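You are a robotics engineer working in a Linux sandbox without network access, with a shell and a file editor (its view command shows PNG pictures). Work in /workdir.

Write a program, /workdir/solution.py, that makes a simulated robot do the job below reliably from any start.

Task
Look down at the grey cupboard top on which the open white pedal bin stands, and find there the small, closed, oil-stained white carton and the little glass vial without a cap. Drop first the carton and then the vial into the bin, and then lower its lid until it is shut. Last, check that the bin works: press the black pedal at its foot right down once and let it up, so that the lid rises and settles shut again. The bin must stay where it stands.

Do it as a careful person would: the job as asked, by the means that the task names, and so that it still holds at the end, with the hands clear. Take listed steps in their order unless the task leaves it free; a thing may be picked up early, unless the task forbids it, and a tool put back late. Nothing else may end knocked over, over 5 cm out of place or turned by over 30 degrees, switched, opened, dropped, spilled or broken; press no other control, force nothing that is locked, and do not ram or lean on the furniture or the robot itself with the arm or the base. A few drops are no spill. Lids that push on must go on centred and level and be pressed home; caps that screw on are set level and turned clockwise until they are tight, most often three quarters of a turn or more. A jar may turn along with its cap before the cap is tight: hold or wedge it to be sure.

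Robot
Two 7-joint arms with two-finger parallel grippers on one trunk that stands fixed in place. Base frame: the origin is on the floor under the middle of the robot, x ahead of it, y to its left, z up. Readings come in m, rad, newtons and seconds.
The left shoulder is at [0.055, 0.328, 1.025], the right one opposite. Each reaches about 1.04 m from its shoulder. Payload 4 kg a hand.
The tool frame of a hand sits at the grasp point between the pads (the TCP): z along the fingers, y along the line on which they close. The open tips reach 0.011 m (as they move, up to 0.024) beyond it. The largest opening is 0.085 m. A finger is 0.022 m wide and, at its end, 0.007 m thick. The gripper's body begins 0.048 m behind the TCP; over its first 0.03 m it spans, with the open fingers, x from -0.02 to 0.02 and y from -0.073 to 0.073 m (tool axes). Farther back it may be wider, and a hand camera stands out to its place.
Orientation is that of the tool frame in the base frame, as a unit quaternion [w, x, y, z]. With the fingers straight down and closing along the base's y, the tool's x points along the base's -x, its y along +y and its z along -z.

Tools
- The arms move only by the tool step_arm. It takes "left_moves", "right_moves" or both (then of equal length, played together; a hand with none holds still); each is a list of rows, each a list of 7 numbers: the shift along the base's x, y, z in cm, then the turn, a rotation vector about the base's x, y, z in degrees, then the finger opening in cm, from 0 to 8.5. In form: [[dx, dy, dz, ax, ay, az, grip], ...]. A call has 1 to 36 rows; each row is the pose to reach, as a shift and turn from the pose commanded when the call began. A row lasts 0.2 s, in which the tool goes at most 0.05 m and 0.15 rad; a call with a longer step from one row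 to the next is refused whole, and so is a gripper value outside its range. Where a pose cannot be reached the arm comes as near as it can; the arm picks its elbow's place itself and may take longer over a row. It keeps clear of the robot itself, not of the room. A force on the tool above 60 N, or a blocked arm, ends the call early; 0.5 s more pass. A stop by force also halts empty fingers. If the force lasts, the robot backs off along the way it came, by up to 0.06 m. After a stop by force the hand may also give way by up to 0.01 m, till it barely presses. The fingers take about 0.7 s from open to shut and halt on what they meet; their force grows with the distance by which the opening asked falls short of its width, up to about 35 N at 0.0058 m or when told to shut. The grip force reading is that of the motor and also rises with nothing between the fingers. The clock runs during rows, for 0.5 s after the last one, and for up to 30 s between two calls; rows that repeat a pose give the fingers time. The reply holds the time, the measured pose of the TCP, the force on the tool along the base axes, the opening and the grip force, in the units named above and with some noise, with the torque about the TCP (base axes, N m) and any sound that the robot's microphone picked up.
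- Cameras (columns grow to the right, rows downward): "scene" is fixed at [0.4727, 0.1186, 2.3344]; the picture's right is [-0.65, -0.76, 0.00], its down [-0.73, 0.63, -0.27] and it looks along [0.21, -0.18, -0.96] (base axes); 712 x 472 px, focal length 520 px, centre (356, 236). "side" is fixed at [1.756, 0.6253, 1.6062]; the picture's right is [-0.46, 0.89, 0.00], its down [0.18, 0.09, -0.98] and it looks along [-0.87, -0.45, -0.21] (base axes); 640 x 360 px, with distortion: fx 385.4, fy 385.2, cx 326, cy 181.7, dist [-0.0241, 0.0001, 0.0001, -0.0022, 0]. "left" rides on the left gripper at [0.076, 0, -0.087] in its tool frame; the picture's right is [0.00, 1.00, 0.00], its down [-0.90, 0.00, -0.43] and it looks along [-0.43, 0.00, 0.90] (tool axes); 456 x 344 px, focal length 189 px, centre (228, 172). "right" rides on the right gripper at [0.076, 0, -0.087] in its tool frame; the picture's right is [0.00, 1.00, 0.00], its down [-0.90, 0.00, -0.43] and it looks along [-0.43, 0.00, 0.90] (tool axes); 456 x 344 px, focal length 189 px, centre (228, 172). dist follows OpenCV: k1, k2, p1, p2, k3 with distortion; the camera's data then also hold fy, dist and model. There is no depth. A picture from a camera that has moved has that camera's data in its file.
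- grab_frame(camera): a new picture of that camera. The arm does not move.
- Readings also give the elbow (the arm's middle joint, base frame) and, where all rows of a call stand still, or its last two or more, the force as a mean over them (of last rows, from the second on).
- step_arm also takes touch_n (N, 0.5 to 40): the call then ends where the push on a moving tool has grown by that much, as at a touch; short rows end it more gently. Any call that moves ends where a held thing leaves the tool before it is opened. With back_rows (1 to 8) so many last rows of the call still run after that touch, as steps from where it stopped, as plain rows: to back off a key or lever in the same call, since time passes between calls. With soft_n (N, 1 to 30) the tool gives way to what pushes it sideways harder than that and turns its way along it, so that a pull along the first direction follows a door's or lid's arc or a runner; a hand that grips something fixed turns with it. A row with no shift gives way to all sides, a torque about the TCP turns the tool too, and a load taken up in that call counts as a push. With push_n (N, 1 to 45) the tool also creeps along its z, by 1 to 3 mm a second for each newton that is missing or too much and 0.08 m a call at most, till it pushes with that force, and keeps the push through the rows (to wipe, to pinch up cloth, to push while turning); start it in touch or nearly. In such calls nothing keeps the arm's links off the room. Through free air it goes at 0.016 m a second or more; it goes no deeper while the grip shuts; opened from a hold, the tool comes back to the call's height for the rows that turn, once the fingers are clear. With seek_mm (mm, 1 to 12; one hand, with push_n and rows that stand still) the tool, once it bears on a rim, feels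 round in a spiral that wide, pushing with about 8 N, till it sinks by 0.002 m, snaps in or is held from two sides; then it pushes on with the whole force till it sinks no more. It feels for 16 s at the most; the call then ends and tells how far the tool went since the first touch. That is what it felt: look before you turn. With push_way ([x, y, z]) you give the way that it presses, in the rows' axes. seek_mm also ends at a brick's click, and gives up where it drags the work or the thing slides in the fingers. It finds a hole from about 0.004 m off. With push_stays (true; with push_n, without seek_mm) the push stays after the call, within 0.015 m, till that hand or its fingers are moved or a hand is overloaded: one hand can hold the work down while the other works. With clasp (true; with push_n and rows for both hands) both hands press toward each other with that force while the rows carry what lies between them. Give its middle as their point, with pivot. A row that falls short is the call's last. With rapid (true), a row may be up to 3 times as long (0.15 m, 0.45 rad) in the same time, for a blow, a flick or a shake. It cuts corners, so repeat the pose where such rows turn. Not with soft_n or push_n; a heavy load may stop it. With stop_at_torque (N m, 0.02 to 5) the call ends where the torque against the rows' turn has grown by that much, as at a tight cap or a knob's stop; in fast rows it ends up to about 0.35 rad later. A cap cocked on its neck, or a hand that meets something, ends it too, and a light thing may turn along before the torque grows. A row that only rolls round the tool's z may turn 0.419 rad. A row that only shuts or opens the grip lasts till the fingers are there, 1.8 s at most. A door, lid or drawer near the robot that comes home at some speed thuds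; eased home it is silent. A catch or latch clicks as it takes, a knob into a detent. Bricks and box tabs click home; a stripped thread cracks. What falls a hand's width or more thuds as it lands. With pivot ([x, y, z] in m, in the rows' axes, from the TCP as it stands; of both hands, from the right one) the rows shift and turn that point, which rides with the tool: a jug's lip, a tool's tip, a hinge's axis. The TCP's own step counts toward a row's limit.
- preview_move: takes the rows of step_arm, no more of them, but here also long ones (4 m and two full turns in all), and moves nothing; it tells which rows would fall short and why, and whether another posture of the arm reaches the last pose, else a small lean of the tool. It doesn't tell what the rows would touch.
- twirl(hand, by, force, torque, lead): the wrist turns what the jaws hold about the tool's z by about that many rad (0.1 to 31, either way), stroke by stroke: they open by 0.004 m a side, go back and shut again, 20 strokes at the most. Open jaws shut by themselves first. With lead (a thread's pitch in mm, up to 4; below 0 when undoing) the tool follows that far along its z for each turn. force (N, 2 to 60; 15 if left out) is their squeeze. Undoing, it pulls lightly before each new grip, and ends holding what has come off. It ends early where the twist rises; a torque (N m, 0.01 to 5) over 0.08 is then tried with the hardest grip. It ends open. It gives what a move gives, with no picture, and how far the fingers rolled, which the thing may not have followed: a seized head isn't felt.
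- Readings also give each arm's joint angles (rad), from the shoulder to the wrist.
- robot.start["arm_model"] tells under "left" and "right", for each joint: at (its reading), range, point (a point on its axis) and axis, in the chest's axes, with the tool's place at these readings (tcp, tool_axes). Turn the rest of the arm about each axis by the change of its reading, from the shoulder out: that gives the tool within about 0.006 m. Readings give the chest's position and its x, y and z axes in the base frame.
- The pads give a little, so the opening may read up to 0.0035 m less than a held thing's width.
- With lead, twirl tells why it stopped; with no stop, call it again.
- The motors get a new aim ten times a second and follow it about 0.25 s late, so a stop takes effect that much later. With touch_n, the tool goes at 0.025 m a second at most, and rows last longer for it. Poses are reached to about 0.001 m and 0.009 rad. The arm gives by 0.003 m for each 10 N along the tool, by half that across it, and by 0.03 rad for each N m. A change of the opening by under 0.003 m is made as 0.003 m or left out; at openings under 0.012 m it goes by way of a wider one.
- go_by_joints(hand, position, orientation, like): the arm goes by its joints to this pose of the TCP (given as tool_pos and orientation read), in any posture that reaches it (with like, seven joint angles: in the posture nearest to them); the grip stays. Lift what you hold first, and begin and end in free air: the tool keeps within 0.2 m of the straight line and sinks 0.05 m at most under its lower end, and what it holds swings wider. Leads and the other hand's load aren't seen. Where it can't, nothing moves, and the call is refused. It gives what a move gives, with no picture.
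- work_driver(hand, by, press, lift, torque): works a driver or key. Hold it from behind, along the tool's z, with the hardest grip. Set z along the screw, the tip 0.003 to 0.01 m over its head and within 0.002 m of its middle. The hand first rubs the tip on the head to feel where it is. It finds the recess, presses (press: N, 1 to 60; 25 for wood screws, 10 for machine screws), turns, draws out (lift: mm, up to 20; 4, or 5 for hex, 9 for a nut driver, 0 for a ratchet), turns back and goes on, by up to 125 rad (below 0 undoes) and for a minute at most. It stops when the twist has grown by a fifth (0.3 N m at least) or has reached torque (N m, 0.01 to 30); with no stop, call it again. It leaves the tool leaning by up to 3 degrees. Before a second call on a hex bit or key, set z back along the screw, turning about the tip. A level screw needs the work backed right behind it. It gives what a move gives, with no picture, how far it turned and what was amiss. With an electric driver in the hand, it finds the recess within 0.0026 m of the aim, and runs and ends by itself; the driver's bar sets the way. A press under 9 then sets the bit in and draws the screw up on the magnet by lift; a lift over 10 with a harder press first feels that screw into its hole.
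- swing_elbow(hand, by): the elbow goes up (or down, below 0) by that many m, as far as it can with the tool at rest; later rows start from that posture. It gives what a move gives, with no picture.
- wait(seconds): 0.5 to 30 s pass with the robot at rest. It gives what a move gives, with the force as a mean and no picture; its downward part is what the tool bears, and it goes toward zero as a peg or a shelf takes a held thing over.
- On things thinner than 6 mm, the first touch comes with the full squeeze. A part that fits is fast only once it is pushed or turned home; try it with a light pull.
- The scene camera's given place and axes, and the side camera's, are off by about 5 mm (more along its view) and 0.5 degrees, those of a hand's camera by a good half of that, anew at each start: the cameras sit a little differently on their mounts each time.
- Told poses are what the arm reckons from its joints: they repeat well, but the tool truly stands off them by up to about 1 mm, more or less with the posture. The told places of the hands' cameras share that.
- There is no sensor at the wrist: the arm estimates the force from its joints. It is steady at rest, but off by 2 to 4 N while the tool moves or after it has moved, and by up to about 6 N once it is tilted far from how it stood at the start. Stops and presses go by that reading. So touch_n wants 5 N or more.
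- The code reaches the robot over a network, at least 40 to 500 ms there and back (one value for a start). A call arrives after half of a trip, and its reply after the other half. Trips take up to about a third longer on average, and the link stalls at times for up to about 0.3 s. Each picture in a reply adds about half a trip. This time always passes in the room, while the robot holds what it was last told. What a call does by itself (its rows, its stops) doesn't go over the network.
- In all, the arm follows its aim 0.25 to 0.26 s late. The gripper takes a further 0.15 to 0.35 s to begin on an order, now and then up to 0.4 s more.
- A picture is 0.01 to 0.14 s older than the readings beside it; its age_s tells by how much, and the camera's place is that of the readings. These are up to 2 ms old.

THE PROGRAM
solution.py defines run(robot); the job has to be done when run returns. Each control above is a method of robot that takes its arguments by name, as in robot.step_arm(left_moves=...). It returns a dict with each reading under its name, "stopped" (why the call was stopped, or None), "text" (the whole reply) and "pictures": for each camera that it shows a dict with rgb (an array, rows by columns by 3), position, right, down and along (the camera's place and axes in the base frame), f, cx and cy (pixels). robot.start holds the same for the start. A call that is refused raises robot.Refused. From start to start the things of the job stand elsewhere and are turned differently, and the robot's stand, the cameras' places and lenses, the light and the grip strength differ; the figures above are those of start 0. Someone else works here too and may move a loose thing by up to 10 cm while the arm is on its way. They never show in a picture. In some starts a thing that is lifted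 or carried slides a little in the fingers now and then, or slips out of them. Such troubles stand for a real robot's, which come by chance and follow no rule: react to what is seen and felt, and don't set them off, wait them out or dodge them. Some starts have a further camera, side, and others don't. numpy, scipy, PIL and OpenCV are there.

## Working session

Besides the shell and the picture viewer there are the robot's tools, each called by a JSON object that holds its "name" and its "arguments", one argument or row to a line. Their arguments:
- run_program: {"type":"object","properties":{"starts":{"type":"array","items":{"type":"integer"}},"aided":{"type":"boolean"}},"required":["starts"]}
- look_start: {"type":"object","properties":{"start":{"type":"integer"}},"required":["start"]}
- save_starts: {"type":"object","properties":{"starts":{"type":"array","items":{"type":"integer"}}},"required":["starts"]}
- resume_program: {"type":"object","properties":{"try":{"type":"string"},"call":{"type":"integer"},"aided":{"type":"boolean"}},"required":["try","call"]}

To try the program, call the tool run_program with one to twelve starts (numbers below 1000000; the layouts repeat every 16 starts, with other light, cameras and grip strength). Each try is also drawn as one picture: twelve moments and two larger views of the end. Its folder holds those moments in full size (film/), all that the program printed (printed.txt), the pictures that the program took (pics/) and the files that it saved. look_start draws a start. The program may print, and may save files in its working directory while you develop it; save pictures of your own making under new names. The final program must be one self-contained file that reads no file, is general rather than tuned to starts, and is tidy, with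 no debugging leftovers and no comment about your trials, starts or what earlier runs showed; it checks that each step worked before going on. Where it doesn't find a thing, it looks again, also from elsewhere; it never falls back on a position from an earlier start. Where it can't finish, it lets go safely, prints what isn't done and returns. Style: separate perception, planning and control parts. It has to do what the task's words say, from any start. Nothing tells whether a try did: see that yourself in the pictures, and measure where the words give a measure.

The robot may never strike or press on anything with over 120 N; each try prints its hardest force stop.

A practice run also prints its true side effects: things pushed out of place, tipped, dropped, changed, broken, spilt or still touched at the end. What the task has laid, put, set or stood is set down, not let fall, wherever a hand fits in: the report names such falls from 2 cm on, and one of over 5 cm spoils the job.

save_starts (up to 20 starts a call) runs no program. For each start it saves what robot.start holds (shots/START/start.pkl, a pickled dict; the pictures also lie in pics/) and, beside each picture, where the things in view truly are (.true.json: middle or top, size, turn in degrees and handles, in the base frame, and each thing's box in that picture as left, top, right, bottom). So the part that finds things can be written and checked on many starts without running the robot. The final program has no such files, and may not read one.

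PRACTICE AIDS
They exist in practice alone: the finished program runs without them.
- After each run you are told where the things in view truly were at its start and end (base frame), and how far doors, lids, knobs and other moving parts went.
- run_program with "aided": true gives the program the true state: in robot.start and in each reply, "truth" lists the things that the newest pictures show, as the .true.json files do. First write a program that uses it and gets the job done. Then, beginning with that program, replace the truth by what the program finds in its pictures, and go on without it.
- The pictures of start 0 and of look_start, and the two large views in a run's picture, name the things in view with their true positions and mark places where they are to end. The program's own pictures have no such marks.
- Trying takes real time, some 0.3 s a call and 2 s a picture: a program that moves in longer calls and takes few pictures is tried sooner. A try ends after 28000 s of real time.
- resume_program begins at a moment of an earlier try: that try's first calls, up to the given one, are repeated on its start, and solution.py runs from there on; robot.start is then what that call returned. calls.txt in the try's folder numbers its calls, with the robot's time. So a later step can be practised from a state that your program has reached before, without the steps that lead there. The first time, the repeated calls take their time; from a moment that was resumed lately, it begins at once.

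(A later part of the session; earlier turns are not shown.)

```bash
cd /workdir; ls; wc -l parts/*; cat build.sh; cat tail.py
```

```text
C.pkl
D.pkl
L.pkl
W.pkl
__pycache__
build.sh
c.txt
cf.pkl
dev.py
drop.py
drop2.py
ds.py
firm.py
g1.py
g2.py
g3.py
geo.pkl
geo.py
j205.pkl
lay.py
lib.py
lidchk.py
log.pkl
logs.py
m1.txt
m2.txt
mock0.py
mont.py
mont2.py
o1.txt
o2.txt
parts
parts_v2
parts_v3
pics
probe.py
rec_carton.pkl
rec_vial.pkl
replay.py
rp.py
rp3.py
runs
sheet.py
shim.py
shots
sol_aided_v1.py
sol_clean_v1.py
sol_clean_v2.py
solution.py
start0
t1.py
t10.py
t11.py
t12.py
t13.py
t14.py
t15.py
t16.py
t17.py
t18.py
t19.py
t2.py
t20.py
t21.py
t22.py
t23.py
t24.py
t25.py
t26.py
t27.py
t28.py
t29.py
t3.py
t30.py
t31.py
t32.py
t33.py
t34.py
t35.py
t36.py
t37.py
t38.py
t39.py
t4.py
t40.py
t41.py
t42.py
t43.py
t44.py
t45.py
t46.py
t47.py
t5.py
t6.py
t7.py
t8.py
t9.py
tail.py
tr.py
v
vf.pkl
vial.txt
z.py
   181 parts/0_head.py
   494 parts/1_perception.py
   477 parts/2_planning.py
   151 parts/3_control.py
   309 parts/4_job.py
   184 parts/old1a.txt
   179 parts/old1b.txt
  1975 total
#!/bin/sh
cd /workdir; cat parts/0_head.py parts/1_perception.py parts/2_planning.py parts/3_control.py parts/4_job.py > solution.py
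for f in "$@"; do cat $f >> solution.py; done
python3 -m py_compile solution.py && wc -l solution.py


# ---- DEV
import pickle,time
QUIET=False
np.set_printoptions(precision=3,suppress=True,linewidth=200)
class Spy:
    def __init__(s,r): s.r=r; s.start=r.start; s.Refused=r.Refused; s.log=[]
    def __getattr__(s,n):
        def f(**k):
            try: x=getattr(s.r,n)(**k)
            except s.Refused as e: print('  refused',n,str(e)[:80]); s.log.append((n,k,None)); raise
            s.log.append((n,k,x))
            if n!='grab_frame' and (x.get('stopped') or x.get('heard')): (x.get('stopped') or 'crack' in x['heard'] or not QUIET) and print('[%d%s %s]'%(len(s.log),' '+x['stopped'][11:60] if x.get('stopped') else '',x.get('heard') or ''),end=' ')
            return x
        return f
def _t(x): return None if x is None else '%.3f %.3f %.0f%s'%(*x.foot[:2],x.yaw/DEG,'' if x.size in (CARTON_SIZE,VIAL_SIZE) else ' ALT')
_find=find_things; SC=[]
def find_things(name,top,reading,least):
    r=_find(name,top,reading,0.1); SC.append('/'.join('%.2f'%s for _,s in r[:3]) or '-'); return [e for e in r if e[1]>=least]
def _wrap(cls,n,f):
    o=getattr(cls,n)
    def g(s,*a,**k):
        r=o(s,*a,**k); f(s,r,*a); return r
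    setattr(cls,n,g)
def _sc():
    r=' '.join(SC); SC.clear(); return r
_n=lambda s:'#%d'%len(s.body.robot.log)
def _p(*a): print(*a,end='; ')
def _last():
    r=SC[-1] if SC else ''; n=len(SC); SC.clear(); return '%s(%d)'%(r.split('/')[0],n)
_wrap(Job,'survey',lambda s,r:_p('bin %.3f %.3f %.3f %.1f'%(*s.bin.foot,s.bin.heading/DEG)))
_wrap(Job,'locate',lambda s,r,n,*l:_p(_n(s),n,_t(r),_last()))
_wrap(Job,'begin_work',lambda s,r,w,m:_p(_n(s),w[0],r.hand[0],'%.1f o%.0f t%.0f l%.0f'%(r.cost,1000*r.opening,np.arccos(-r.poses[0][1][2,2])/DEG,np.arcsin(abs(r.poses[0][1][2,1]))/DEG) if w in ('carton','vial') else '%.1f'%r.cost))
_wrap(Job,'close_in',lambda s,r,p,t:_p('near' if r else 'GONE',' '.join(x.split('/')[0] for x in SC),SC.clear() or ''))
_wrap(Job,'take_hold',lambda s,r,p,*a:_p('grip' if r else 'NOGRIP' if p.opening else 'DRAG%.0f'%(azimuth_of(p.poses[4][0]-p.poses[3][0])/DEG),'%.0fN'%s.body.state[p.hand+'_grasp_force']))
_wrap(Job,'carry',lambda s,r,*a:r[0] or _p('LOST',bool(r[1])))
_wrap(Job,'shows_in_bin',lambda s,r,n:r or _p('unseen'))
def _slim(x): return x and dict(x,pictures={c:{k:v for k,v in p.items() if k!='rgb'} for c,p in (x.get('pictures') or {}).items()})
_run=run
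def run(robot):
    spy=Spy(robot)
    try: _run(spy)
    finally:
        if type(robot).__name__!='Replay': pickle.dump((_slim(robot.start),[(n,k,_slim(x)) for n,k,x in spy.log]),open('log.pkl','wb'))
```

```bash
cd /workdir; cat parts/0_head.py parts/2_planning.py
```

```text
"""Drop a carton and a vial into a pedal bin, lower its lid and try its pedal.

Parts: geometry, perception (pictures to places), planning (places to paths),
control (paths to robot calls) and the job itself. Metres and radians throughout.
"""
from contextlib import suppress
from dataclasses import dataclass, replace
from itertools import compress, product

import cv2
import numpy as np
from scipy import ndimage
from scipy.spatial.transform import Rotation

HANDS = ("left", "right")
UP = np.array([0.0, 0.0, 1.0])
DEG = np.pi / 180

# Sizes of the things of the job.
CUPBOARD_SIZE = (0.955, 0.555, 0.86)        # the height is measured again together with the bin
BIN_RADIUS = 0.125
BIN_INNER_RADIUS = 0.11
BIN_HEIGHT = 0.345
HINGE_HEIGHT = 0.349
LID_OPEN = 94 * DEG
LID_DOME = 0.03
TAB_LENGTH, TAB_WIDTH = 0.024, 0.08
PEDAL_NEAR, PEDAL_FAR, PEDAL_WIDTH = 0.128, 0.176, 0.09
PEDAL_HEIGHT, PEDAL_TRAVEL = 0.044, 0.028
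CARTON_SIZE, UPENDED_CARTON_SIZE = (0.118, 0.038, 0.041), (0.041, 0.038, 0.118)
VIAL_SIZE, LYING_VIAL_SIZE = (0.016, 0.016, 0.034), (0.034, 0.016, 0.016)
VIAL_TOP_RADIUS = 0.0068

# Sizes of the robot.
FINGER_WIDTH, FINGER_THICKNESS = 0.022, 0.007
FULL_OPENING = 0.085
CAMERA_IN_TOOL = np.array([0.076, 0.0, -0.087])
HEAD = np.array([-0.03, 0.0, 1.56])


class Trouble(Exception):
    """A step could not be done."""


# ---------------------------------------------------------------- geometry

def unit(v):
    v = np.asarray(v, float)
    return v / np.linalg.norm(v, axis=-1, keepdims=True)


def level(azimuth):
    """Horizontal unit vector(s) at this azimuth."""
    return np.stack([np.cos(azimuth), np.sin(azimuth), np.zeros_like(azimuth, float)], -1)


def azimuth_of(v):
    return np.arctan2(v[..., 1], v[..., 0])


def wrapped(angle, period=2 * np.pi):
    return (angle + period / 2) % period - period / 2


def turned(rotvec):
    return Rotation.from_rotvec(rotvec).as_matrix()


def turn_between(a, b):
    """Rotation vector(s), in base axes, from orientation a to b."""
    return Rotation.from_matrix(b @ np.swapaxes(a, -1, -2)).as_rotvec()


def tool_frame(pointing, closing):
    """Tool orientation with its z along pointing and its y as near to closing as can be."""
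    z = unit(pointing)
    x = unit(np.cross(closing, z))
    return np.column_stack([x, np.cross(z, x), z])


def leaning(azimuth, tilt, flip):
    """Tool tilted from straight down toward an azimuth, closing level; flip is 1 or -1."""
    pointing = np.sin(tilt) * level(azimuth) - np.cos(tilt) * UP
    return tool_frame(pointing, flip * level(azimuth + np.pi / 2))


@dataclass(frozen=True)
class Bin:
    foot: np.ndarray        # middle of its underside, on the cupboard top
    heading: float          # azimuth from there toward the pedal
    lid: float = LID_OPEN

    @property
    def pose(self):
        return np.append(self.foot, self.heading)

    @property
    def front(self):
        return level(self.heading)

    @property
    def across(self):
        return level(self.heading + np.pi / 2)

    @property
    def mouth(self):
        return self.foot + BIN_HEIGHT * UP

    @property
    def pedal(self):
        return self.foot + (PEDAL_NEAR + PEDAL_FAR) / 2 * self.front + PEDAL_HEIGHT * UP

    def lid_frame(self, angle=None):
        """Middle of the lid's underside, the way from there to its tab, and its normal."""
        angle = self.lid if angle is None else angle
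        outward = np.cos(angle) * self.front + np.sin(angle) * UP
        normal = np.cos(angle) * UP - np.sin(angle) * self.front
        hinge = self.foot - BIN_RADIUS * self.front + HINGE_HEIGHT * UP
        return hinge + BIN_RADIUS * outward, outward, normal

    def wall_distance(self, points):
        d = points - self.mouth
        radial = np.hypot(d[..., 0], d[..., 1])
        beside = np.maximum(radial - BIN_RADIUS, BIN_INNER_RADIUS - radial)
        return np.hypot(np.maximum(beside, 0), np.maximum(d[..., 2], 0))

    def lid_distance(self, points):
        middle, outward, normal = self.lid_frame()
        d = points - middle
        along, side, above = d @ outward, d @ self.across, d @ normal
        radial = np.hypot(along, side)
        thickness = LID_DOME * (1 - 0.5 * np.minimum(radial / BIN_RADIUS, 1) ** 2)
        disc = np.hypot(np.maximum(radial - BIN_RADIUS, 0),
                        np.maximum(np.maximum(above - thickness, -above), 0))
        tab = np.hypot(np.maximum(np.abs(along - BIN_RADIUS) - TAB_LENGTH, 0),
                       np.hypot(np.maximum(np.abs(side) - TAB_WIDTH / 2, 0), above))
        return np.minimum(disc, tab)

    def pedal_distance(self, points):
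        d = points - self.pedal
        outside = np.stack([np.abs(d @ self.front) - (PEDAL_FAR - PEDAL_NEAR) / 2,
                            np.abs(d @ self.across) - PEDAL_WIDTH / 2, d[..., 2]], -1)
        return np.linalg.norm(np.maximum(outside, 0), axis=-1)

    def hides(self, eye, points):
        """Whether the bin or its lid stands between the eye and each of the points."""
        ray = points - eye
        flat, offset = ray[..., :2], self.foot[:2] - eye[:2]
        square = np.maximum((flat ** 2).sum(-1), 1e-12)
        nearest = flat @ offset / square
        half = np.sqrt(np.maximum(nearest ** 2 - (offset @ offset - (BIN_RADIUS + 0.005) ** 2) / square, 0))
        leaves = np.minimum(nearest + half, 1)
        body = (half > 0) & (nearest - half < 1) & (leaves > 0) \
            & (eye[2] + leaves * ray[..., 2] < self.mouth[2] + 0.005)
        middle, _, normal = self.lid_frame()
        shares = (middle - eye) @ normal / (ray @ normal + 1e-9), ray @ (middle - eye) / (ray ** 2).sum(-1)
        return body | (self.lid_distance(eye + np.clip(shares, 0, 1)[..., None] * ray) < 0.018).any(0)


@dataclass(frozen=True)
class Thing:
    name: str
    foot: np.ndarray        # middle of where it rests
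    yaw: float              # azimuth of its length
    size: tuple             # length, width and height as it rests

    @property
    def middle(self):
        return self.foot + self.size[2] / 2 * UP

    @property
    def round(self):
        return self.size[0] == self.size[1]

    def distance(self, points):
        """Horizontal distance of points from its footprint."""
        d = points - self.foot
        along = np.abs(d @ level(self.yaw)) - self.size[0] / 2
        side = np.abs(d @ level(self.yaw + np.pi / 2)) - self.size[1] / 2
        return np.hypot(np.maximum(along, 0), np.maximum(side, 0))



# ---------------------------------------------------------------- planning

CLEAR_SIGHT = unit([-0.22, 0.0, 1.0])       # a line of sight that passes over the fingers
FINGER_BALLS = 8                            # the first balls of the hand's shape
LIMIT_MARGIN = 0.08
CLUTTER_HEIGHTS = (0.10, 0.04)              # of whatever else lies on the cupboard top: ample, and likely
SURROUNDINGS_HEIGHT = 0.27                  # of whatever stands round the cupboard
WANTED_CLEARANCE = 0.035
ROUTE_MARGIN = 0.015                        # kept on top of that in moves by the joints
ELBOW, WRIST = 3, 5                         # among the joints


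def tip_reach(opening):
    """How far the fingertips reach beyond the TCP."""
    return 0.024 - 0.013 * (opening / FULL_OPENING) ** 2


def hand_shape(opening):
    """Balls (x, y, z, radius) that cover hand and wrist in the tool frame, fingers first."""
    half, tip = opening / 2, tip_reach(opening)
    mirrored = [(0.005, half + 0.004, tip - 0.006, 0.007), (-0.005, half + 0.004, tip - 0.006, 0.007),
                (0, half + 0.005, tip - 0.022, 0.012), (0, half + 0.009, tip - 0.042, 0.017),
                (0, 0.03 + half * 0.65, tip - 0.064, 0.021), (0, 0.043 + half * 0.3, -0.076, 0.021),
                (0.01, 0.008 + half * 0.55, -0.046, 0.011), (-0.01, 0.008 + half * 0.55, -0.046, 0.011),
                (0.055, 0.028, -0.155, 0.028)]
    single = [(0, 0, -0.072, 0.026), (0, 0, -0.097, 0.041), (0, 0, -0.135, 0.045), (0.078, 0, -0.096, 0.027),
              (-0.045, 0, -0.102, 0.025), (0, 0, -0.18, 0.05), (0, 0, -0.225, 0.052), (0, 0, -0.27, 0.06)]
    return np.array([(x, s * y, z, r) for x, y, z, r in mirrored for s in (1, -1)] + single)


def lowest_tip(orientation, *openings):
    """The lowest corner that the fingertips have at any of the openings, from the TCP."""
    corners = np.array([(x * FINGER_WIDTH / 2, y * (w / 2 + FINGER_THICKNESS), tip_reach(w))
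                        for x, y, w in product((1, -1), (1, -1), openings)]) @ orientation.T
    return corners[corners[:, 2] < corners[:, 2].min() + 1e-4].mean(0)


class Arm:
    """Kinematics of one arm, for many postures (rows of joint angles) at once."""

    def __init__(self, model, chest):
        self.zero = np.array(model["at"])
        self.low, self.high = np.array(model["range"]).T
        self.points, self.axes = np.array(model["point"]) + chest, unit(model["axis"])
        self.tcp = np.array(model["tcp"]) + chest
        self.orientation = tool_frame(model["tool_axes"][2], model["tool_axes"][1])
        self.shoulder = self.points[1]
        self.crosses = [np.cross(np.eye(3), axis) for axis in self.axes]

    def forward(self, q):
        """Position and orientation of the TCP, and a point and the axis of each joint."""
        rot, shift = np.tile(np.eye(3), (len(q), 1, 1)), np.zeros((len(q), 3))
        points, axes = [], []
        for point, axis, cross, angle in zip(self.points, self.axes, self.crosses, (q - self.zero).T):
            points.append(rot @ point + shift)
            axes.append(rot @ axis)
            angle = angle[:, None, None]
            rot = rot @ (np.eye(3) + np.sin(angle) * cross + (1 - np.cos(angle)) * (cross @ cross))
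            shift = points[-1] - rot @ point
        return rot @ self.tcp + shift, rot @ self.orientation, np.stack(points, 1), np.stack(axes, 1)

    def solve(self, position, orientation, q, rounds):
        """Follow to the poses with least joint motion, as the arm does; tell which are reached well."""
        for done in range(rounds + 1):
            at, rot, points, axes = self.forward(q)
            error = np.hstack([position - at, 0.3 * turn_between(rot, orientation)])
            if done == rounds:
                break
            jacobian = np.concatenate([np.cross(axes, at[:, None] - points), 0.3 * axes], 2)
            normal = np.swapaxes(jacobian, 1, 2) @ jacobian + 1e-4 * np.eye(6)
            step = (jacobian @ np.linalg.solve(normal, error[..., None]))[..., 0]
            step *= 0.4 / np.maximum(np.abs(step).max(1, keepdims=True), 0.4)
            q = np.clip(q + step, self.low, self.high)
        within = ((q > self.low + LIMIT_MARGIN) & (q < self.high - LIMIT_MARGIN)).all(1)
        return q, within & (q[:, ELBOW] > 0.3) & (np.linalg.norm(error, axis=1) < 0.003)

    def strain(self, q):
        """Cost of postures with the elbow or the wrist nearly straight, or a joint near its limit."""
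        to_limit = np.minimum(q - self.low, self.high - q).min(1)
        return 3 * np.maximum([0.7 - q[:, ELBOW], 0.5 - np.abs(q[:, WRIST]), 0.3 - to_limit], 0).sum(0)

    def seeds(self, present, toward):
        """Postures to start a search from: the present one, and elbow-up ones that face a point."""
        first = np.sign(self.axes[0, 2]) * azimuth_of(toward - self.shoulder)
        facing = [(first + swing, 0.5, swing, 1.4, 0, 1.0, roll)
                  for swing, roll in product((-0.7, 0, 0.7), (-2.2, 0, 2.2))]
        return np.vstack([present, facing])

    def balls(self, q, opening):
        """Centres and radii of balls that cover the hand and the arm's links."""
        at, rot, points, _ = self.forward(q)
        hand = hand_shape(opening)
        links = [points[:, a] + share * (points[:, b] - points[:, a])
                 for a, b, shares in ((1, ELBOW, (0.4, 0.6, 0.8, 1)), (ELBOW, WRIST, (0.2, 0.4, 0.6, 0.8, 1)))
                 for share in shares]
        centres = np.concatenate([at[:, None] + hand[:, :3] @ np.swapaxes(rot, 1, 2), np.stack(links, 1)], 1)
        return centres, np.concatenate([hand[:, 3], np.full(len(links), 0.068)])


@dataclass(frozen=True)
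class Room:
    """What a moving arm has to keep clear of."""
    bin: Bin
    top: TopMap             # None until it is mapped
    other_arm: tuple        # centres and radii
    opening: float = FULL_OPENING
    touches: tuple = ()     # what the fingers may touch: "top", "lid", "wall", "pedal"
    clutter_height: float = CLUTTER_HEIGHTS[0]

    def gaps(self, centres, radii):
        """From each obstacle to each ball of each set; the small balls, which move exactly, count theirs twice."""
        height = centres[..., 2] - self.bin.foot[2]
        to_clutter, to_surroundings = np.inf, np.maximum(0.55 - np.linalg.norm(centres[..., :2], axis=-1), 0)
        if self.top:
            to_clutter = self.top.at(self.top.to_clutter, centres)
            to_surroundings = np.maximum(to_surroundings, 0.2 - self.top.at(self.top.beyond, centres))
        distances = {
            "top": height,
            "clutter": np.hypot(to_clutter, np.maximum(height - self.clutter_height, 0)),
            "surroundings": np.hypot(to_surroundings, np.maximum(height - SURROUNDINGS_HEIGHT, 0)),
            "wall": self.bin.wall_distance(centres),
            "lid": self.bin.lid_distance(centres),
            "pedal": self.bin.pedal_distance(centres),
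            "mast": np.linalg.norm(centres[..., :2] - HEAD[:2], axis=-1) - 0.07,
            "head": np.linalg.norm(centres - HEAD, axis=-1) - 0.13,
        }
        for name in self.touches:
            distances[name][:, :FINGER_BALLS] = np.inf
        others, other_radii = self.other_arm
        squares = (centres ** 2).sum(-1)[..., None] - 2 * centres @ others.T + (others ** 2).sum(-1)
        distances["arm"] = (np.sqrt(np.maximum(squares, 0)) - other_radii).min(-1) - 0.02
        return (np.array(list(distances.values())) - radii) * np.where(radii < 0.04, 2, 1)

    def clearance(self, centres, radii):
        return self.gaps(centres, radii).min((0, 2))


def tightness(clearance):
    """Cost of passing with this clearance."""
    return np.where(clearance > 0, 3 * np.maximum(1 - clearance / WANTED_CLEARANCE, 0) ** 2, np.inf)


@dataclass
class Plan:
    """Tool poses to pass through in straight legs, and the arm's posture at the first and last."""
    poses: list
    cost: float = 0.0
    opening: float = FULL_OPENING       # with which the fingers come to a thing: shut, where they drag it
    hand: str = None
    first: np.ndarray = None
    last: np.ndarray = None


def follow(arm, q, paths, rooms, load=None):
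    """Play equally long lists of poses from postures q, with one room for each leg.

    load gives balls (x, y, z, radius) in the tool frame for each path.
    Returns the last postures and the costs, which are infinite where a path fails. It also fails where the wrist
    passes through straight, since the arm may there swing its elbow anywhere.
    """
    positions = np.array([[p for p, _ in path] for path in paths])
< truncated lines 345-380 >
...                 np.array([plan.poses[0][1] for plan in plans]), q, 16)
    cost = tightness(replace(rooms[0], touches=()).clearance(*arm.balls(q, rooms[0].opening)))
    elbow = arm.forward(q)[2][:, ELBOW, 2] - arm.shoulder[2]
    cost += 4 * np.maximum(0.25 - elbow, 0) + 0.15 * np.linalg.norm(q - present, axis=1)
    keep = np.flatnonzero(reached & np.isfinite(cost) & (elbow > 0.05))
    if not len(keep):
        return []
    last, on_the_way = follow(arm, q[keep], [plans[i].poses for i in keep], rooms[:len(plans[0].poses) - 1])
    found = [replace(plans[i], hand=hand, first=q[i], last=end, cost=plans[i].cost + cost[i] + more)
             for i, end, more in zip(keep, last, on_the_way) if np.isfinite(more)]
    return sorted(found, key=lambda plan: plan.cost)


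def joint_route(arm, room, start, goal, rng):
    """Postures that lead from start to goal through free air, or None.

    Only a ball that is close to an obstacle at one end may stay under the margin from it, and only near that end.
    """
    def leg_costs(a, b, count):
        q = (a + np.linspace(0, 1, count)[:, None, None] * (b - a)).reshape(-1, 7)
        centres, radii = arm.balls(q, room.opening)
        near_ends = [gaps - 0.003 + 0.03 * np.linalg.norm(q - end, axis=1, keepdims=True) for end, gaps in ends]
        spare = room.gaps(centres, radii) - np.minimum(np.minimum(*near_ends), ROUTE_MARGIN)
        tight = tightness(spare.min((0, 2))).reshape(count, -1)
        travel = np.linalg.norm(np.diff(centres[:, 0].reshape(count, -1, 3), axis=0), axis=2).sum(0)
        return tight.max(0) + 2 * tight.mean(0) + 2 * travel + 0.2 * np.linalg.norm(b - a, axis=-1)

    ends, halfway = [(end, room.gaps(*arm.balls(end[None], room.opening))) for end in (start, goal)], (start + goal) / 2
    for spread in (0.35, 0.6, 0.9):
        vias = start + rng.uniform(0.15, 0.85, (200, 1)) * (goal - start) + rng.normal(0, spread, (200, 7))
        vias = np.vstack([halfway, np.clip(vias, arm.low + 2 * LIMIT_MARGIN, arm.high - 2 * LIMIT_MARGIN)])
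        for count in (16, 100):
            costs = leg_costs(start, vias, count) + leg_costs(vias, goal, count) + 0.5 * (vias != halfway).any(1)
            vias = vias[np.argsort(costs)[:10]]
        if np.isfinite(costs.min()):
            corners = [start, goal] if (vias[0] == halfway).all() else [start, vias[0], goal]
            return [q for a, b in zip(corners, corners[1:]) for q in nearly_straight(arm, a, b)]
    return None


def nearly_straight(arm, a, b):
    """Split a joint move into pieces over which the tool keeps near a straight line."""
    path = arm.forward(a + np.linspace(0, 1, 9)[:, None] * (b - a))[0]
    if np.linalg.norm(path - np.linspace(path[0], path[-1], 9), axis=1).max() < 0.04:
        return [b]
    return nearly_straight(arm, a, (a + b) / 2) + nearly_straight(arm, (a + b) / 2, b)


def look_plans(arm, bin_, target, distances, slants):
    """Poses from which the hand camera sees a point, from one of the distances and slants."""
    plans = []
    ahead = azimuth_of(target - arm.shoulder)
    round_it = target + 0.04 * circle(8)
    round_it = round_it[np.linalg.norm((round_it - bin_.foot)[:, :2], axis=1) > BIN_RADIUS + 0.01]
    for (far, distance), (steep, slant), swing, flip in product(
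            enumerate(distances), enumerate(slants), np.array([0, -25, 25, -50, 50, -80, 80]) * DEG, (1, -1)):
        rot = leaning(ahead + swing, slant + flip * np.arcsin(CLEAR_SIGHT[0]), flip)
        eye = target - distance * rot @ CLEAR_SIGHT
        if not bin_.hides(eye, round_it).any():
            plans.append(Plan([(eye - rot @ CAMERA_IN_TOOL, rot)], 0.5 * (far + steep) + 0.5 * abs(swing)))
    return plans


def park_plans(arm):
    """Poses beside the robot, out of the other arm's way."""
    side = np.sign(arm.shoulder[1])
    return [Plan([(arm.shoulder + 0.36 * level(side * swing) + 0.3 * UP,
                   leaning(side * swing, 25 * DEG, flip))], abs(swing - 35 * DEG))
            for swing, flip in product(np.array([35, 20, 55]) * DEG, (1, -1))]


def backed_off(pose, distance):
    return pose[0] - distance * pose[1][:, 2], pose[1]


def raised(pose, height):
    return pose[0] + height * UP, pose[1]


def yaw_change(thing, seen):
    period = np.pi if thing.size[0] > 1.2 * thing.size[1] else np.pi / 2
    return 0.0 if thing.round else wrapped(seen.yaw - thing.yaw, period)


def stands_as(thing, seen):
    """Whether a thing is seen so near to where it was that a plan for it still serves."""
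    return (seen.size == thing.size and np.linalg.norm(seen.foot - thing.foot) < 0.015
            and abs(yaw_change(thing, seen)) < 15 * DEG)


def following(pose, thing, seen):
    """A pose that was planned for a thing, moved along with it."""
    rot = turned(yaw_change(thing, seen) * UP)
    return seen.foot + rot @ (pose[0] - thing.foot), rot @ pose[1]


HOVER, NEAR, LIFT = 0.14, 0.06, 0.12        # from the grip
BESIDE, OVER_RIM = 0.23, 0.09               # from the bin's axis, and from its mouth
DRAG_GAP = 0.02                             # from how high the fingers feel for a thing that they are to drag


@dataclass(frozen=True)
class Grip:
    """A way to take a thing between the fingers."""
    width: float            # of the thing between them
    opening: float
    turn: float = 0.0       # degrees from closing across its length
    short: float = 0.0      # how far short of its middle they stay


def grips_for(thing):
    """The roomy grip across a thing's middle, and then narrow ones by its near end or side for cramped places."""
    length, width, _ = thing.size
    grips = [Grip(width, width + 0.036), Grip(width, width + 0.018, 0, max(0.007, 0.28 * length))]
    return grips + [Grip(length, length + 0.018, 90, 0.007)] * (width < length < 0.06)


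def in_sight(bin_, pose, thing):
    return not bin_.hides(pose[0] + pose[1] @ CAMERA_IN_TOOL, thing.foot[None]).any()


def grip_plans(arm, bin_, thing, grip):
    """Ways to come down on a thing, grip it with the tips just clear of the top, and lift it."""
    cramped, ways, skews, leans = grip.short > 0, thing.yaw / DEG + grip.turn + np.array([0, 180]), [0], [0]
    if thing.round:
        ways = azimuth_of(thing.foot - arm.shoulder) / DEG + np.arange(-90, 91, 22.5)
    elif thing.name == "carton":
        leans = [0, -10, 10, -20, 20]
    elif cramped:
        skews = [0, -14, 14]
    gap = max(0.002 if cramped else 0.004, thing.size[2] - 0.034)
    lift = LIFT * UP + cramped * 0.03 * level(azimuth_of(thing.foot - bin_.foot))
    plans = []
    for way, skew, tilt, lean in np.array(list(product(ways, skews, range(0, 61, 12), leans))) * DEG:
        for flip in (1, -1):
            rot = turned(lean * level(way)) @ leaning(way + skew, tilt, flip)
            at = thing.foot - 0.009 * rot[:, 2] - grip.short * level(way)
            at[2] = thing.foot[2] + gap - lowest_tip(rot, grip.width, grip.opening)[2]
            poses = [backed_off((at, rot), HOVER), backed_off((at, rot), NEAR), (at, rot), (at + lift, rot)]
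            if in_sight(bin_, poses[0], thing):
                cost = 1.2 * tilt ** 2 + 15 * abs(lean) + 4 * abs(skew) + 1.5 * cramped
                plans.append(Plan(poses, cost, grip.opening))
    return plans


def good_drags(arm, top, thing):
    """The two shifts that best bring a thing to more room or nearer to the arm, each with its gain."""
    shifts = np.vstack([length * circle(16) for length in (0.07, 0.14, 0.21)])
    places = thing.foot + np.linspace(0, 1, 8)[:, None, None] * shifts
    rim = places[:, :, None] + box_outline(thing.size)[:, 0] @ turned(thing.yaw * UP).T
    gaps = np.minimum.reduce([top.bin.wall_distance(rim), top.bin.pedal_distance(rim),
                              top.at(top.to_clutter, rim), 0.04 - top.at(top.beyond, rim)]).min(-1)
    far = np.linalg.norm((places - arm.shoulder)[..., :2], axis=-1)
    badness = 3 * np.maximum(1 - gaps / 0.06, 0) + 20 * np.maximum(far - 0.63, 0)
    free = gaps[1:].min(0) >= np.minimum(gaps[0], 0.015)
    gains = free * (badness[0] - badness[-1] - 4 * np.linalg.norm(shifts, axis=1))
    return [(shifts[best], gains[best]) for best in np.argsort(-gains)[:2] if gains[best] > 0.2]


def drag_plans(arm, top, thing):
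    """Ways to set the shut fingertips on a thing that lies badly, and draw it to a better place."""
    plans = []
    for (shift, gain), way, tilt, flip in product(good_drags(arm, top, thing), np.arange(0, 360, 22.5) * DEG,
                                                  np.array([12, 27, 42, 57]) * DEG, (1, -1)):
        rot = leaning(way, tilt, flip)
        over = thing.foot + (thing.size[2] + DRAG_GAP) * UP - lowest_tip(rot, 0), rot
        on = raised(over, -DRAG_GAP)
        poses = [backed_off(over, HOVER), backed_off(over, NEAR), over, on, (on[0] + shift, rot)]
        if in_sight(top.bin, poses[0], thing):
            plans.append(Plan(poses, 4 + 1.2 * tilt ** 2 - 0.5 * gain, 0.0))
    return plans


def load_shape(thing, grip):
    """Balls (x, y, z, radius) that cover a gripped thing, in the tool frame."""
    axis = UP if thing.size[2] > thing.size[0] else level(thing.yaw)
    thin, _, long = sorted(thing.size)
    centres = thing.middle + np.outer((-1, 0, 1), axis) * (long - thin) / 2
    return np.column_stack([(centres - grip[0]) @ grip[1], np.full(3, 0.8 * thin)])


def with_carry(arm, room, thing, grips):
    """Extend grip plans by the way up, best straight up, then over the bin's rim and down into its mouth."""
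    bin_ = room.bin
    ahead = azimuth_of(bin_.foot - arm.shoulder)
    from_bin, out = azimuth_of(thing.foot - bin_.foot), max(np.linalg.norm(thing.foot - bin_.foot), BESIDE)
    round_by = 30 * DEG * np.sign(wrapped(ahead + np.pi - from_bin))
    offsets = [out * level(from_bin)] + [BESIDE * level(from_bin + steps * round_by) for steps in range(3)]
    carries = []
    for offset, swing, tilt, flip, depth in product(
            offsets, np.array([0, -35, 35]) * DEG, np.array([35, 50, 65]) * DEG, (1, -1), (0.04, 0.0, -0.04)):
        rot = leaning(ahead + swing, tilt, flip)
        release = bin_.mouth + 0.01 * bin_.front - depth * UP
        beside, above = bin_.mouth + offset + OVER_RIM * UP, release + (depth + OVER_RIM) * UP
        sideways = np.linalg.norm(offset - offsets[0])
        over_edge = max(room.top.at(room.top.beyond, beside) + 0.05, 0)
        carries.append(Plan([(beside, rot), (above, rot), (release, rot)],
                            6 * sideways + 0.5 * tilt - 15 * depth + 10 * over_edge))
    pairs = [(grip, carry) for grip in grips for carry in carries
             if np.linalg.norm(turn_between(grip.poses[-1][1], carry.poses[0][1])) < 130 * DEG]
    if not pairs:
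        return []
    last, costs = follow(arm, np.array([grip.last for grip, _ in pairs]),
                         [grip.poses[-1:] + carry.poses for grip, carry in pairs], [room] * 3,
                         np.array([load_shape(thing, grip.poses[2]) for grip, _ in pairs]))
    best = {}
    for (grip, carry), end, cost in zip(pairs, last, costs):
        cost += grip.cost + carry.cost + 0.1 * np.linalg.norm(end - grip.last)
        if np.isfinite(cost) and (id(grip) not in best or cost < best[id(grip)].cost):
            best[id(grip)] = replace(grip, poses=grip.poses + carry.poses, last=end, cost=cost)
    return list(best.values())


FORK_OPENING = 0.07
FORK_ANGLES = np.array([*range(94, 9, -6), 5, 0]) * DEG
FORK_PACES = ((slice(1, -5), 0.012), (slice(-5, -3), 0.004), (slice(-3, -1), 0.0015), (slice(-1, None), 0.02))


def fork_poses(bin_, side, rim_angle, slant, skew, end_slant, end_skew, flip):
    """Take the lid's edge between the open fingers and bring it down, ending under its tab.

    The upper finger pulls the lid over its balance and the lower one then bears it. The fork comes
    from one side, rim_angle away from the tab, and slides round to the tab on the way down. slant
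    turns the tool from the hinge's direction toward the hinge, skew out of the lid's plane.
    """
    poses = []
    for angle in np.minimum(FORK_ANGLES, bin_.lid):
        early = np.clip((angle - 23 * DEG) / (57 * DEG), 0, 1)
        pulling = np.clip((angle - 30 * DEG) / (24 * DEG), 0, 1)
        on_lid = np.clip((early * rim_angle - 6 * DEG) / (14 * DEG), 0, 1)
        middle, outward, normal = bin_.lid_frame(angle)
        slanted, skewed = end_slant + early * (slant - end_slant), end_skew + early * (skew - end_skew)
        in_plane = -side * np.cos(slanted) * bin_.across - np.sin(slanted) * outward
        rot = tool_frame(np.cos(skewed) * in_plane + np.sin(skewed) * normal, flip * normal)
        upward = flip * rot[:, 1]
        radial = np.cos(early * rim_angle) * outward + side * np.sin(early * rim_angle) * bin_.across
        under_lid = BIN_RADIUS - 0.014 - pulling * (0.006 + max(FORK_OPENING * upward @ radial, 0))
        corner = FINGER_WIDTH / 2 * np.cos(slanted)
        from_middle = on_lid * under_lid + (1 - on_lid) * (BIN_RADIUS + 0.005 + corner)
        finger_rise = -np.tan(skewed) * (BIN_RADIUS + TAB_LENGTH + corner - from_middle) / np.sin(end_slant)
        lower_tip = middle + from_middle * radial - max(0.024 * pulling, (1 - pulling) * finger_rise) * normal
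        poses.append((lower_tip + FORK_OPENING / 2 * upward - tip_reach(FORK_OPENING) * rot[:, 2], rot))
    free = raised(poses[-1], -0.018)
    return [backed_off(poses[0], 0.1)] + poses + [free, backed_off(free, 0.09)]


def lid_plans(bin_):
    plans = []
    for side, rim_angle, slant, skew, end_slant, end_skew, flip in product(
            (1, -1), (90, 65), (0, 25, -20), (0, 15, 30), (35, 55, 80), (-24, -12, 0, 15), (1, -1)):
        angles = np.array([rim_angle, slant, skew, end_slant, end_skew]) * DEG
        plans.append(Plan(fork_poses(bin_, side, *angles, flip), 3 * abs(angles[2])))
    return plans


def lid_rooms(room):
    angles = [*np.minimum(FORK_ANGLES, room.bin.lid), 0, 0]
    return [replace(room, bin=replace(room.bin, lid=angle), opening=FORK_OPENING, touches=("lid", "wall"))
            for angle in angles]


PEDAL_GAP = 0.012
PEDAL_SHARES = (0.25, 0.5, 0.75, 1)         # of its travel, at which the rising lid is checked against the arm


def pedal_plans(bin_):
    """Ways to set the shut fingertips just over the pedal and push it straight down."""
    plans = []
    for swing, tilt, flip in product(np.arange(-75, 76, 25) * DEG, np.arange(15, 66, 10) * DEG, (1, -1)):
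        rot = leaning(bin_.heading + np.pi + swing, tilt, flip)
        over = bin_.pedal + 0.004 * bin_.front + PEDAL_GAP * UP - lowest_tip(rot, 0), rot
        down = [raised(over, -PEDAL_GAP - share * PEDAL_TRAVEL) for share in PEDAL_SHARES]
        plans.append(Plan([backed_off(over, 0.12), over] + down, 1.5 * tilt + 0.5 * abs(swing)))
    return plans


def pedal_rooms(room):
    return [replace(room, bin=replace(room.bin, lid=share * 70 * DEG), opening=0, touches=("pedal", "top"))
            for share in (0, *PEDAL_SHARES)]
```

```bash
cd /workdir; sed -n 155,205p parts/2_planning.py; cat parts/3_control.py
```

```text
def follow(arm, q, paths, rooms, load=None):
    """Play equally long lists of poses from postures q, with one room for each leg.

    load gives balls (x, y, z, radius) in the tool frame for each path.
    Returns the last postures and the costs, which are infinite where a path fails. It also fails where the wrist
    passes through straight, since the arm may there swing its elbow anywhere.
    """
    positions = np.array([[p for p, _ in path] for path in paths])
    orientations = np.array([[r for _, r in path] for path in paths])
    q, cost = q.copy(), np.zeros(len(q))
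    for leg, room in enumerate(rooms):
        shift = positions[:, leg + 1] - positions[:, leg]
        turn = turn_between(orientations[:, leg], orientations[:, leg + 1])
        steps = int(1 + max(np.linalg.norm(shift, axis=1).max() / 0.04, np.linalg.norm(turn, axis=1).max() / 0.25))
        for share in np.arange(1, steps + 1) / steps:
            alive = np.flatnonzero(np.isfinite(cost))
            if not len(alive):
                return q, cost
            at = positions[alive, leg] + share * shift[alive]
            rot = turned(share * turn[alive]) @ orientations[alive, leg]
            moved, reached = arm.solve(at, rot, q[alive], 2)
            reached &= (np.abs(moved - q[alive]).max(1) < 0.45) & (moved[:, WRIST] * q[alive, WRIST] > 0)
            centres, radii = arm.balls(moved, room.opening)
            if load is not None:
                held = at[:, None] + load[alive, :, :3] @ np.swapaxes(rot, 1, 2)
                centres, radii = np.concatenate([centres, held], 1), np.concatenate([radii, load[0, :, 3]])
            here = np.where(reached, tightness(room.clearance(centres, radii)) + arm.strain(moved), np.inf)
            q[alive], cost[alive] = moved, np.maximum(cost[alive], here)
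    return q, cost


def feasible(arm, hand, present, plans, rooms):
    """The plans that this arm can follow, each in every posture that serves, cheapest first."""
    if not plans:
        return []
    seeds = arm.seeds(present, np.mean([plan.poses[0][0] for plan in plans], 0))
    plans = [plan for plan in plans
             if all(np.linalg.norm(p - 0.31 * r[:, 2] - arm.shoulder) < 0.73 for p, r in plan.poses)]
    if not plans:
        return []
    q = np.tile(seeds, (len(plans), 1))
    plans = [plan for plan in plans for _ in seeds]
    q, reached = arm.solve(np.array([plan.poses[0][0] for plan in plans]),
                           np.array([plan.poses[0][1] for plan in plans]), q, 16)
    cost = tightness(replace(rooms[0], touches=()).clearance(*arm.balls(q, rooms[0].opening)))
    elbow = arm.forward(q)[2][:, ELBOW, 2] - arm.shoulder[2]
    cost += 4 * np.maximum(0.25 - elbow, 0) + 0.15 * np.linalg.norm(q - present, axis=1)
    keep = np.flatnonzero(reached & np.isfinite(cost) & (elbow > 0.05))
    if not len(keep):
        return []


# ---------------------------------------------------------------- control

REFUSED = "the call was refused"
STILL = np.zeros(3), np.zeros(3)
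CARTON_OPENINGS = np.linspace(0.05, 0.032, 7)       # a sudden or a full squeeze can crush the carton
CARTON_SQUEEZE = 13                                 # newtons that are enough


class Body:
    """The robot's arms, cameras and microphone. Its moves return why they were stopped, or None."""

    def __init__(self, robot):
        self.robot, self.state = robot, robot.start
        chest = np.array(robot.start["chest position"])
        self.arms = {hand: Arm(robot.start["arm_model"][hand], chest) for hand in HANDS}
        self.openings = dict.fromkeys(HANDS, FULL_OPENING)
        self.fixed_cameras = [name for name in ("scene", "side") if name in robot.start["pictures"]]
        self.camera_offsets = {name: np.zeros(3) for name in (*HANDS, *self.fixed_cameras)}
        self.thuds = 0

    def call(self, control, **arguments):
        try:
            self.state = control(**arguments)
        except self.robot.Refused:
            return REFUSED
        self.thuds += "thud" in str(self.state.get("heard"))
        return self.state["stopped"]

    def pose(self, hand):
        w, x, y, z = self.state[f"{hand}_orientation"]
        return np.array(self.state[f"{hand}_tool_pos"]), Rotation.from_quat([x, y, z, w]).as_matrix()

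    def posture(self, hand):
        return np.array(self.state[f"{hand}_joint angles"])

    def force(self, hand):
        return np.array(self.state[f"{hand}_contact_force"])

    def grips(self, hand):
        return self.state[f"{hand}_width"] > 0.008 and self.state[f"{hand}_grasp_force"] > 1.5

    def balls(self, hand):
        centres, radii = self.arms[hand].balls(self.posture(hand)[None], self.openings[hand])
        return centres[0], radii

    def view(self, camera):
        """A new picture. The offset of a hand's camera is kept in the tool frame, that of a fixed one in the base's."""
        picture = self.robot.grab_frame(camera=camera)["pictures"][camera]
        offset = self.camera_offsets[camera]
        return make_view(picture, [self.balls(hand) for hand in HANDS if hand != camera], camera in HANDS,
                         self.pose(camera)[1] @ offset if camera in HANDS else offset)

    def fixed_views(self):
        return [self.view(camera) for camera in self.fixed_cameras]

    def wait(self, seconds):
        self.call(self.robot.wait, seconds=seconds)

    def play(self, hand, rows, **options):
        """Send rows of (shift, turn)."""
        moves = [[*map(float, 100 * shift), *map(float, turn / DEG), float(100 * self.openings[hand])]
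                 for shift, turn in rows]
        return self.call(self.robot.step_arm, **{f"{hand}_moves": moves}, **options)

    def move(self, hand, poses, pace=0.03, **options):
        """Pass through poses in straight legs, pace metres a row."""
        path = [self.pose(hand)]
        for position, orientation in poses:
            at, rot = path[-1]
            turn = turn_between(rot, orientation)
            steps = int(1 + max(np.linalg.norm(position - at), 0.28 * np.linalg.norm(turn)) / pace)
            path += [(at + share * (position - at), turned(share * turn) @ rot)
                     for share in np.arange(1, steps + 1) / steps]
        path = path[1:] + path[-1:]
        while path:
            at, rot = self.pose(hand)
            rows = [(p - at, turn_between(rot, r)) for p, r in path[:36]]
            too_far = [i for i, (_, turn) in enumerate(rows) if np.linalg.norm(turn) > 150 * DEG]
            count = min(too_far, default=len(rows))
            stopped = self.play(hand, rows[:count], **options)
            if stopped:
                return stopped
            if np.linalg.norm(self.pose(hand)[0] - path[count - 1][0]) > 0.012:
                return "the arm fell short"
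            path = path[count:]
        return None

    def lift(self, hand, height, pace, **options):
        """Go straight up (or down) from the commanded pose, which a pressing tool stands short of."""
        heights = np.linspace(0, height, int(np.ceil(abs(height) / pace)) + 1)[1:]
        return self.play(hand, [(z * UP, np.zeros(3)) for z in heights], **options)

    def travel(self, hand, route, goal):
        """Go by the joints through the postures of a route, to end at the goal pose."""
        positions, orientations = self.arms[hand].forward(np.array(route))[:2]
        poses = list(zip(positions, orientations))[:-1] + [goal]
        for posture, (position, orientation) in zip(route, poses):
            x, y, z, w = Rotation.from_matrix(orientation).as_quat().tolist()
            stopped = self.call(self.robot.go_by_joints, hand=hand, position=position.tolist(),
                                orientation=[w, x, y, z], like=posture.tolist())
            if stopped:
                return stopped
        return None

    def set_fingers(self, hand, opening):
        if opening != self.openings[hand]:
            self.openings[hand] = opening
            self.play(hand, [STILL] * 3)

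    def squeeze(self, hand, thing):
        """Shut on the vial, or close step by step on the carton; tell whether it is held.

        Leaning jaws first take the carton by its edges: they ease it off the top, so that it can turn flat to them.
        """
        if thing.name == "vial":
            self.set_fingers(hand, 0.0)
            return self.grips(hand)
        for opening in CARTON_OPENINGS:
            if self.state[f"{hand}_grasp_force"] > CARTON_SQUEEZE:
                if abs(self.pose(hand)[1][2, 1]) < 0.05:
                    break
                self.lift(hand, 0.006, 0.002)
            self.set_fingers(hand, opening)
        return self.grips(hand)

    def drag(self, hand, shift):
        """Feel down for the thing under the fingertips and draw it along, pressing lightly."""
        if self.lift(hand, -2 * DRAG_GAP, 0.004, touch_n=6):
            self.play(hand, [(share * shift, np.zeros(3)) for share in np.linspace(0, 1, 30)],
                      push_n=7, push_way=[0, 0, -1])
        self.lift(hand, 2 * DRAG_GAP, 0.01)

    def press_pedal(self, hand):
        """Push down from just over the pedal until it is felt to bottom; return the depth ordered, and if it did."""
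        height, unloaded, depth = self.pose(hand)[0][2], self.force(hand)[2], 0.0
        for step in (PEDAL_GAP + PEDAL_TRAVEL, *[0.004] * 6):
            stopped = self.lift(hand, -step, 0.003, touch_n=30)
            reached = height - self.pose(hand)[0][2]
            depth = reached if stopped else depth + step
            if stopped or self.force(hand)[2] - unloaded > 17:
                return depth, abs(reached - PEDAL_GAP - PEDAL_TRAVEL) < 0.008
        return depth, False

    def release_pedal(self, hand, depth):
        """Let the pedal up, slowest where the lid comes home."""
        for until, pace in ((0.026, 0.002), (0.019, 0.0005), (0.0105, 0.00025), (0.0, 0.002)):
            if depth > until:
                self.lift(hand, depth - until, pace)
                depth = until
```

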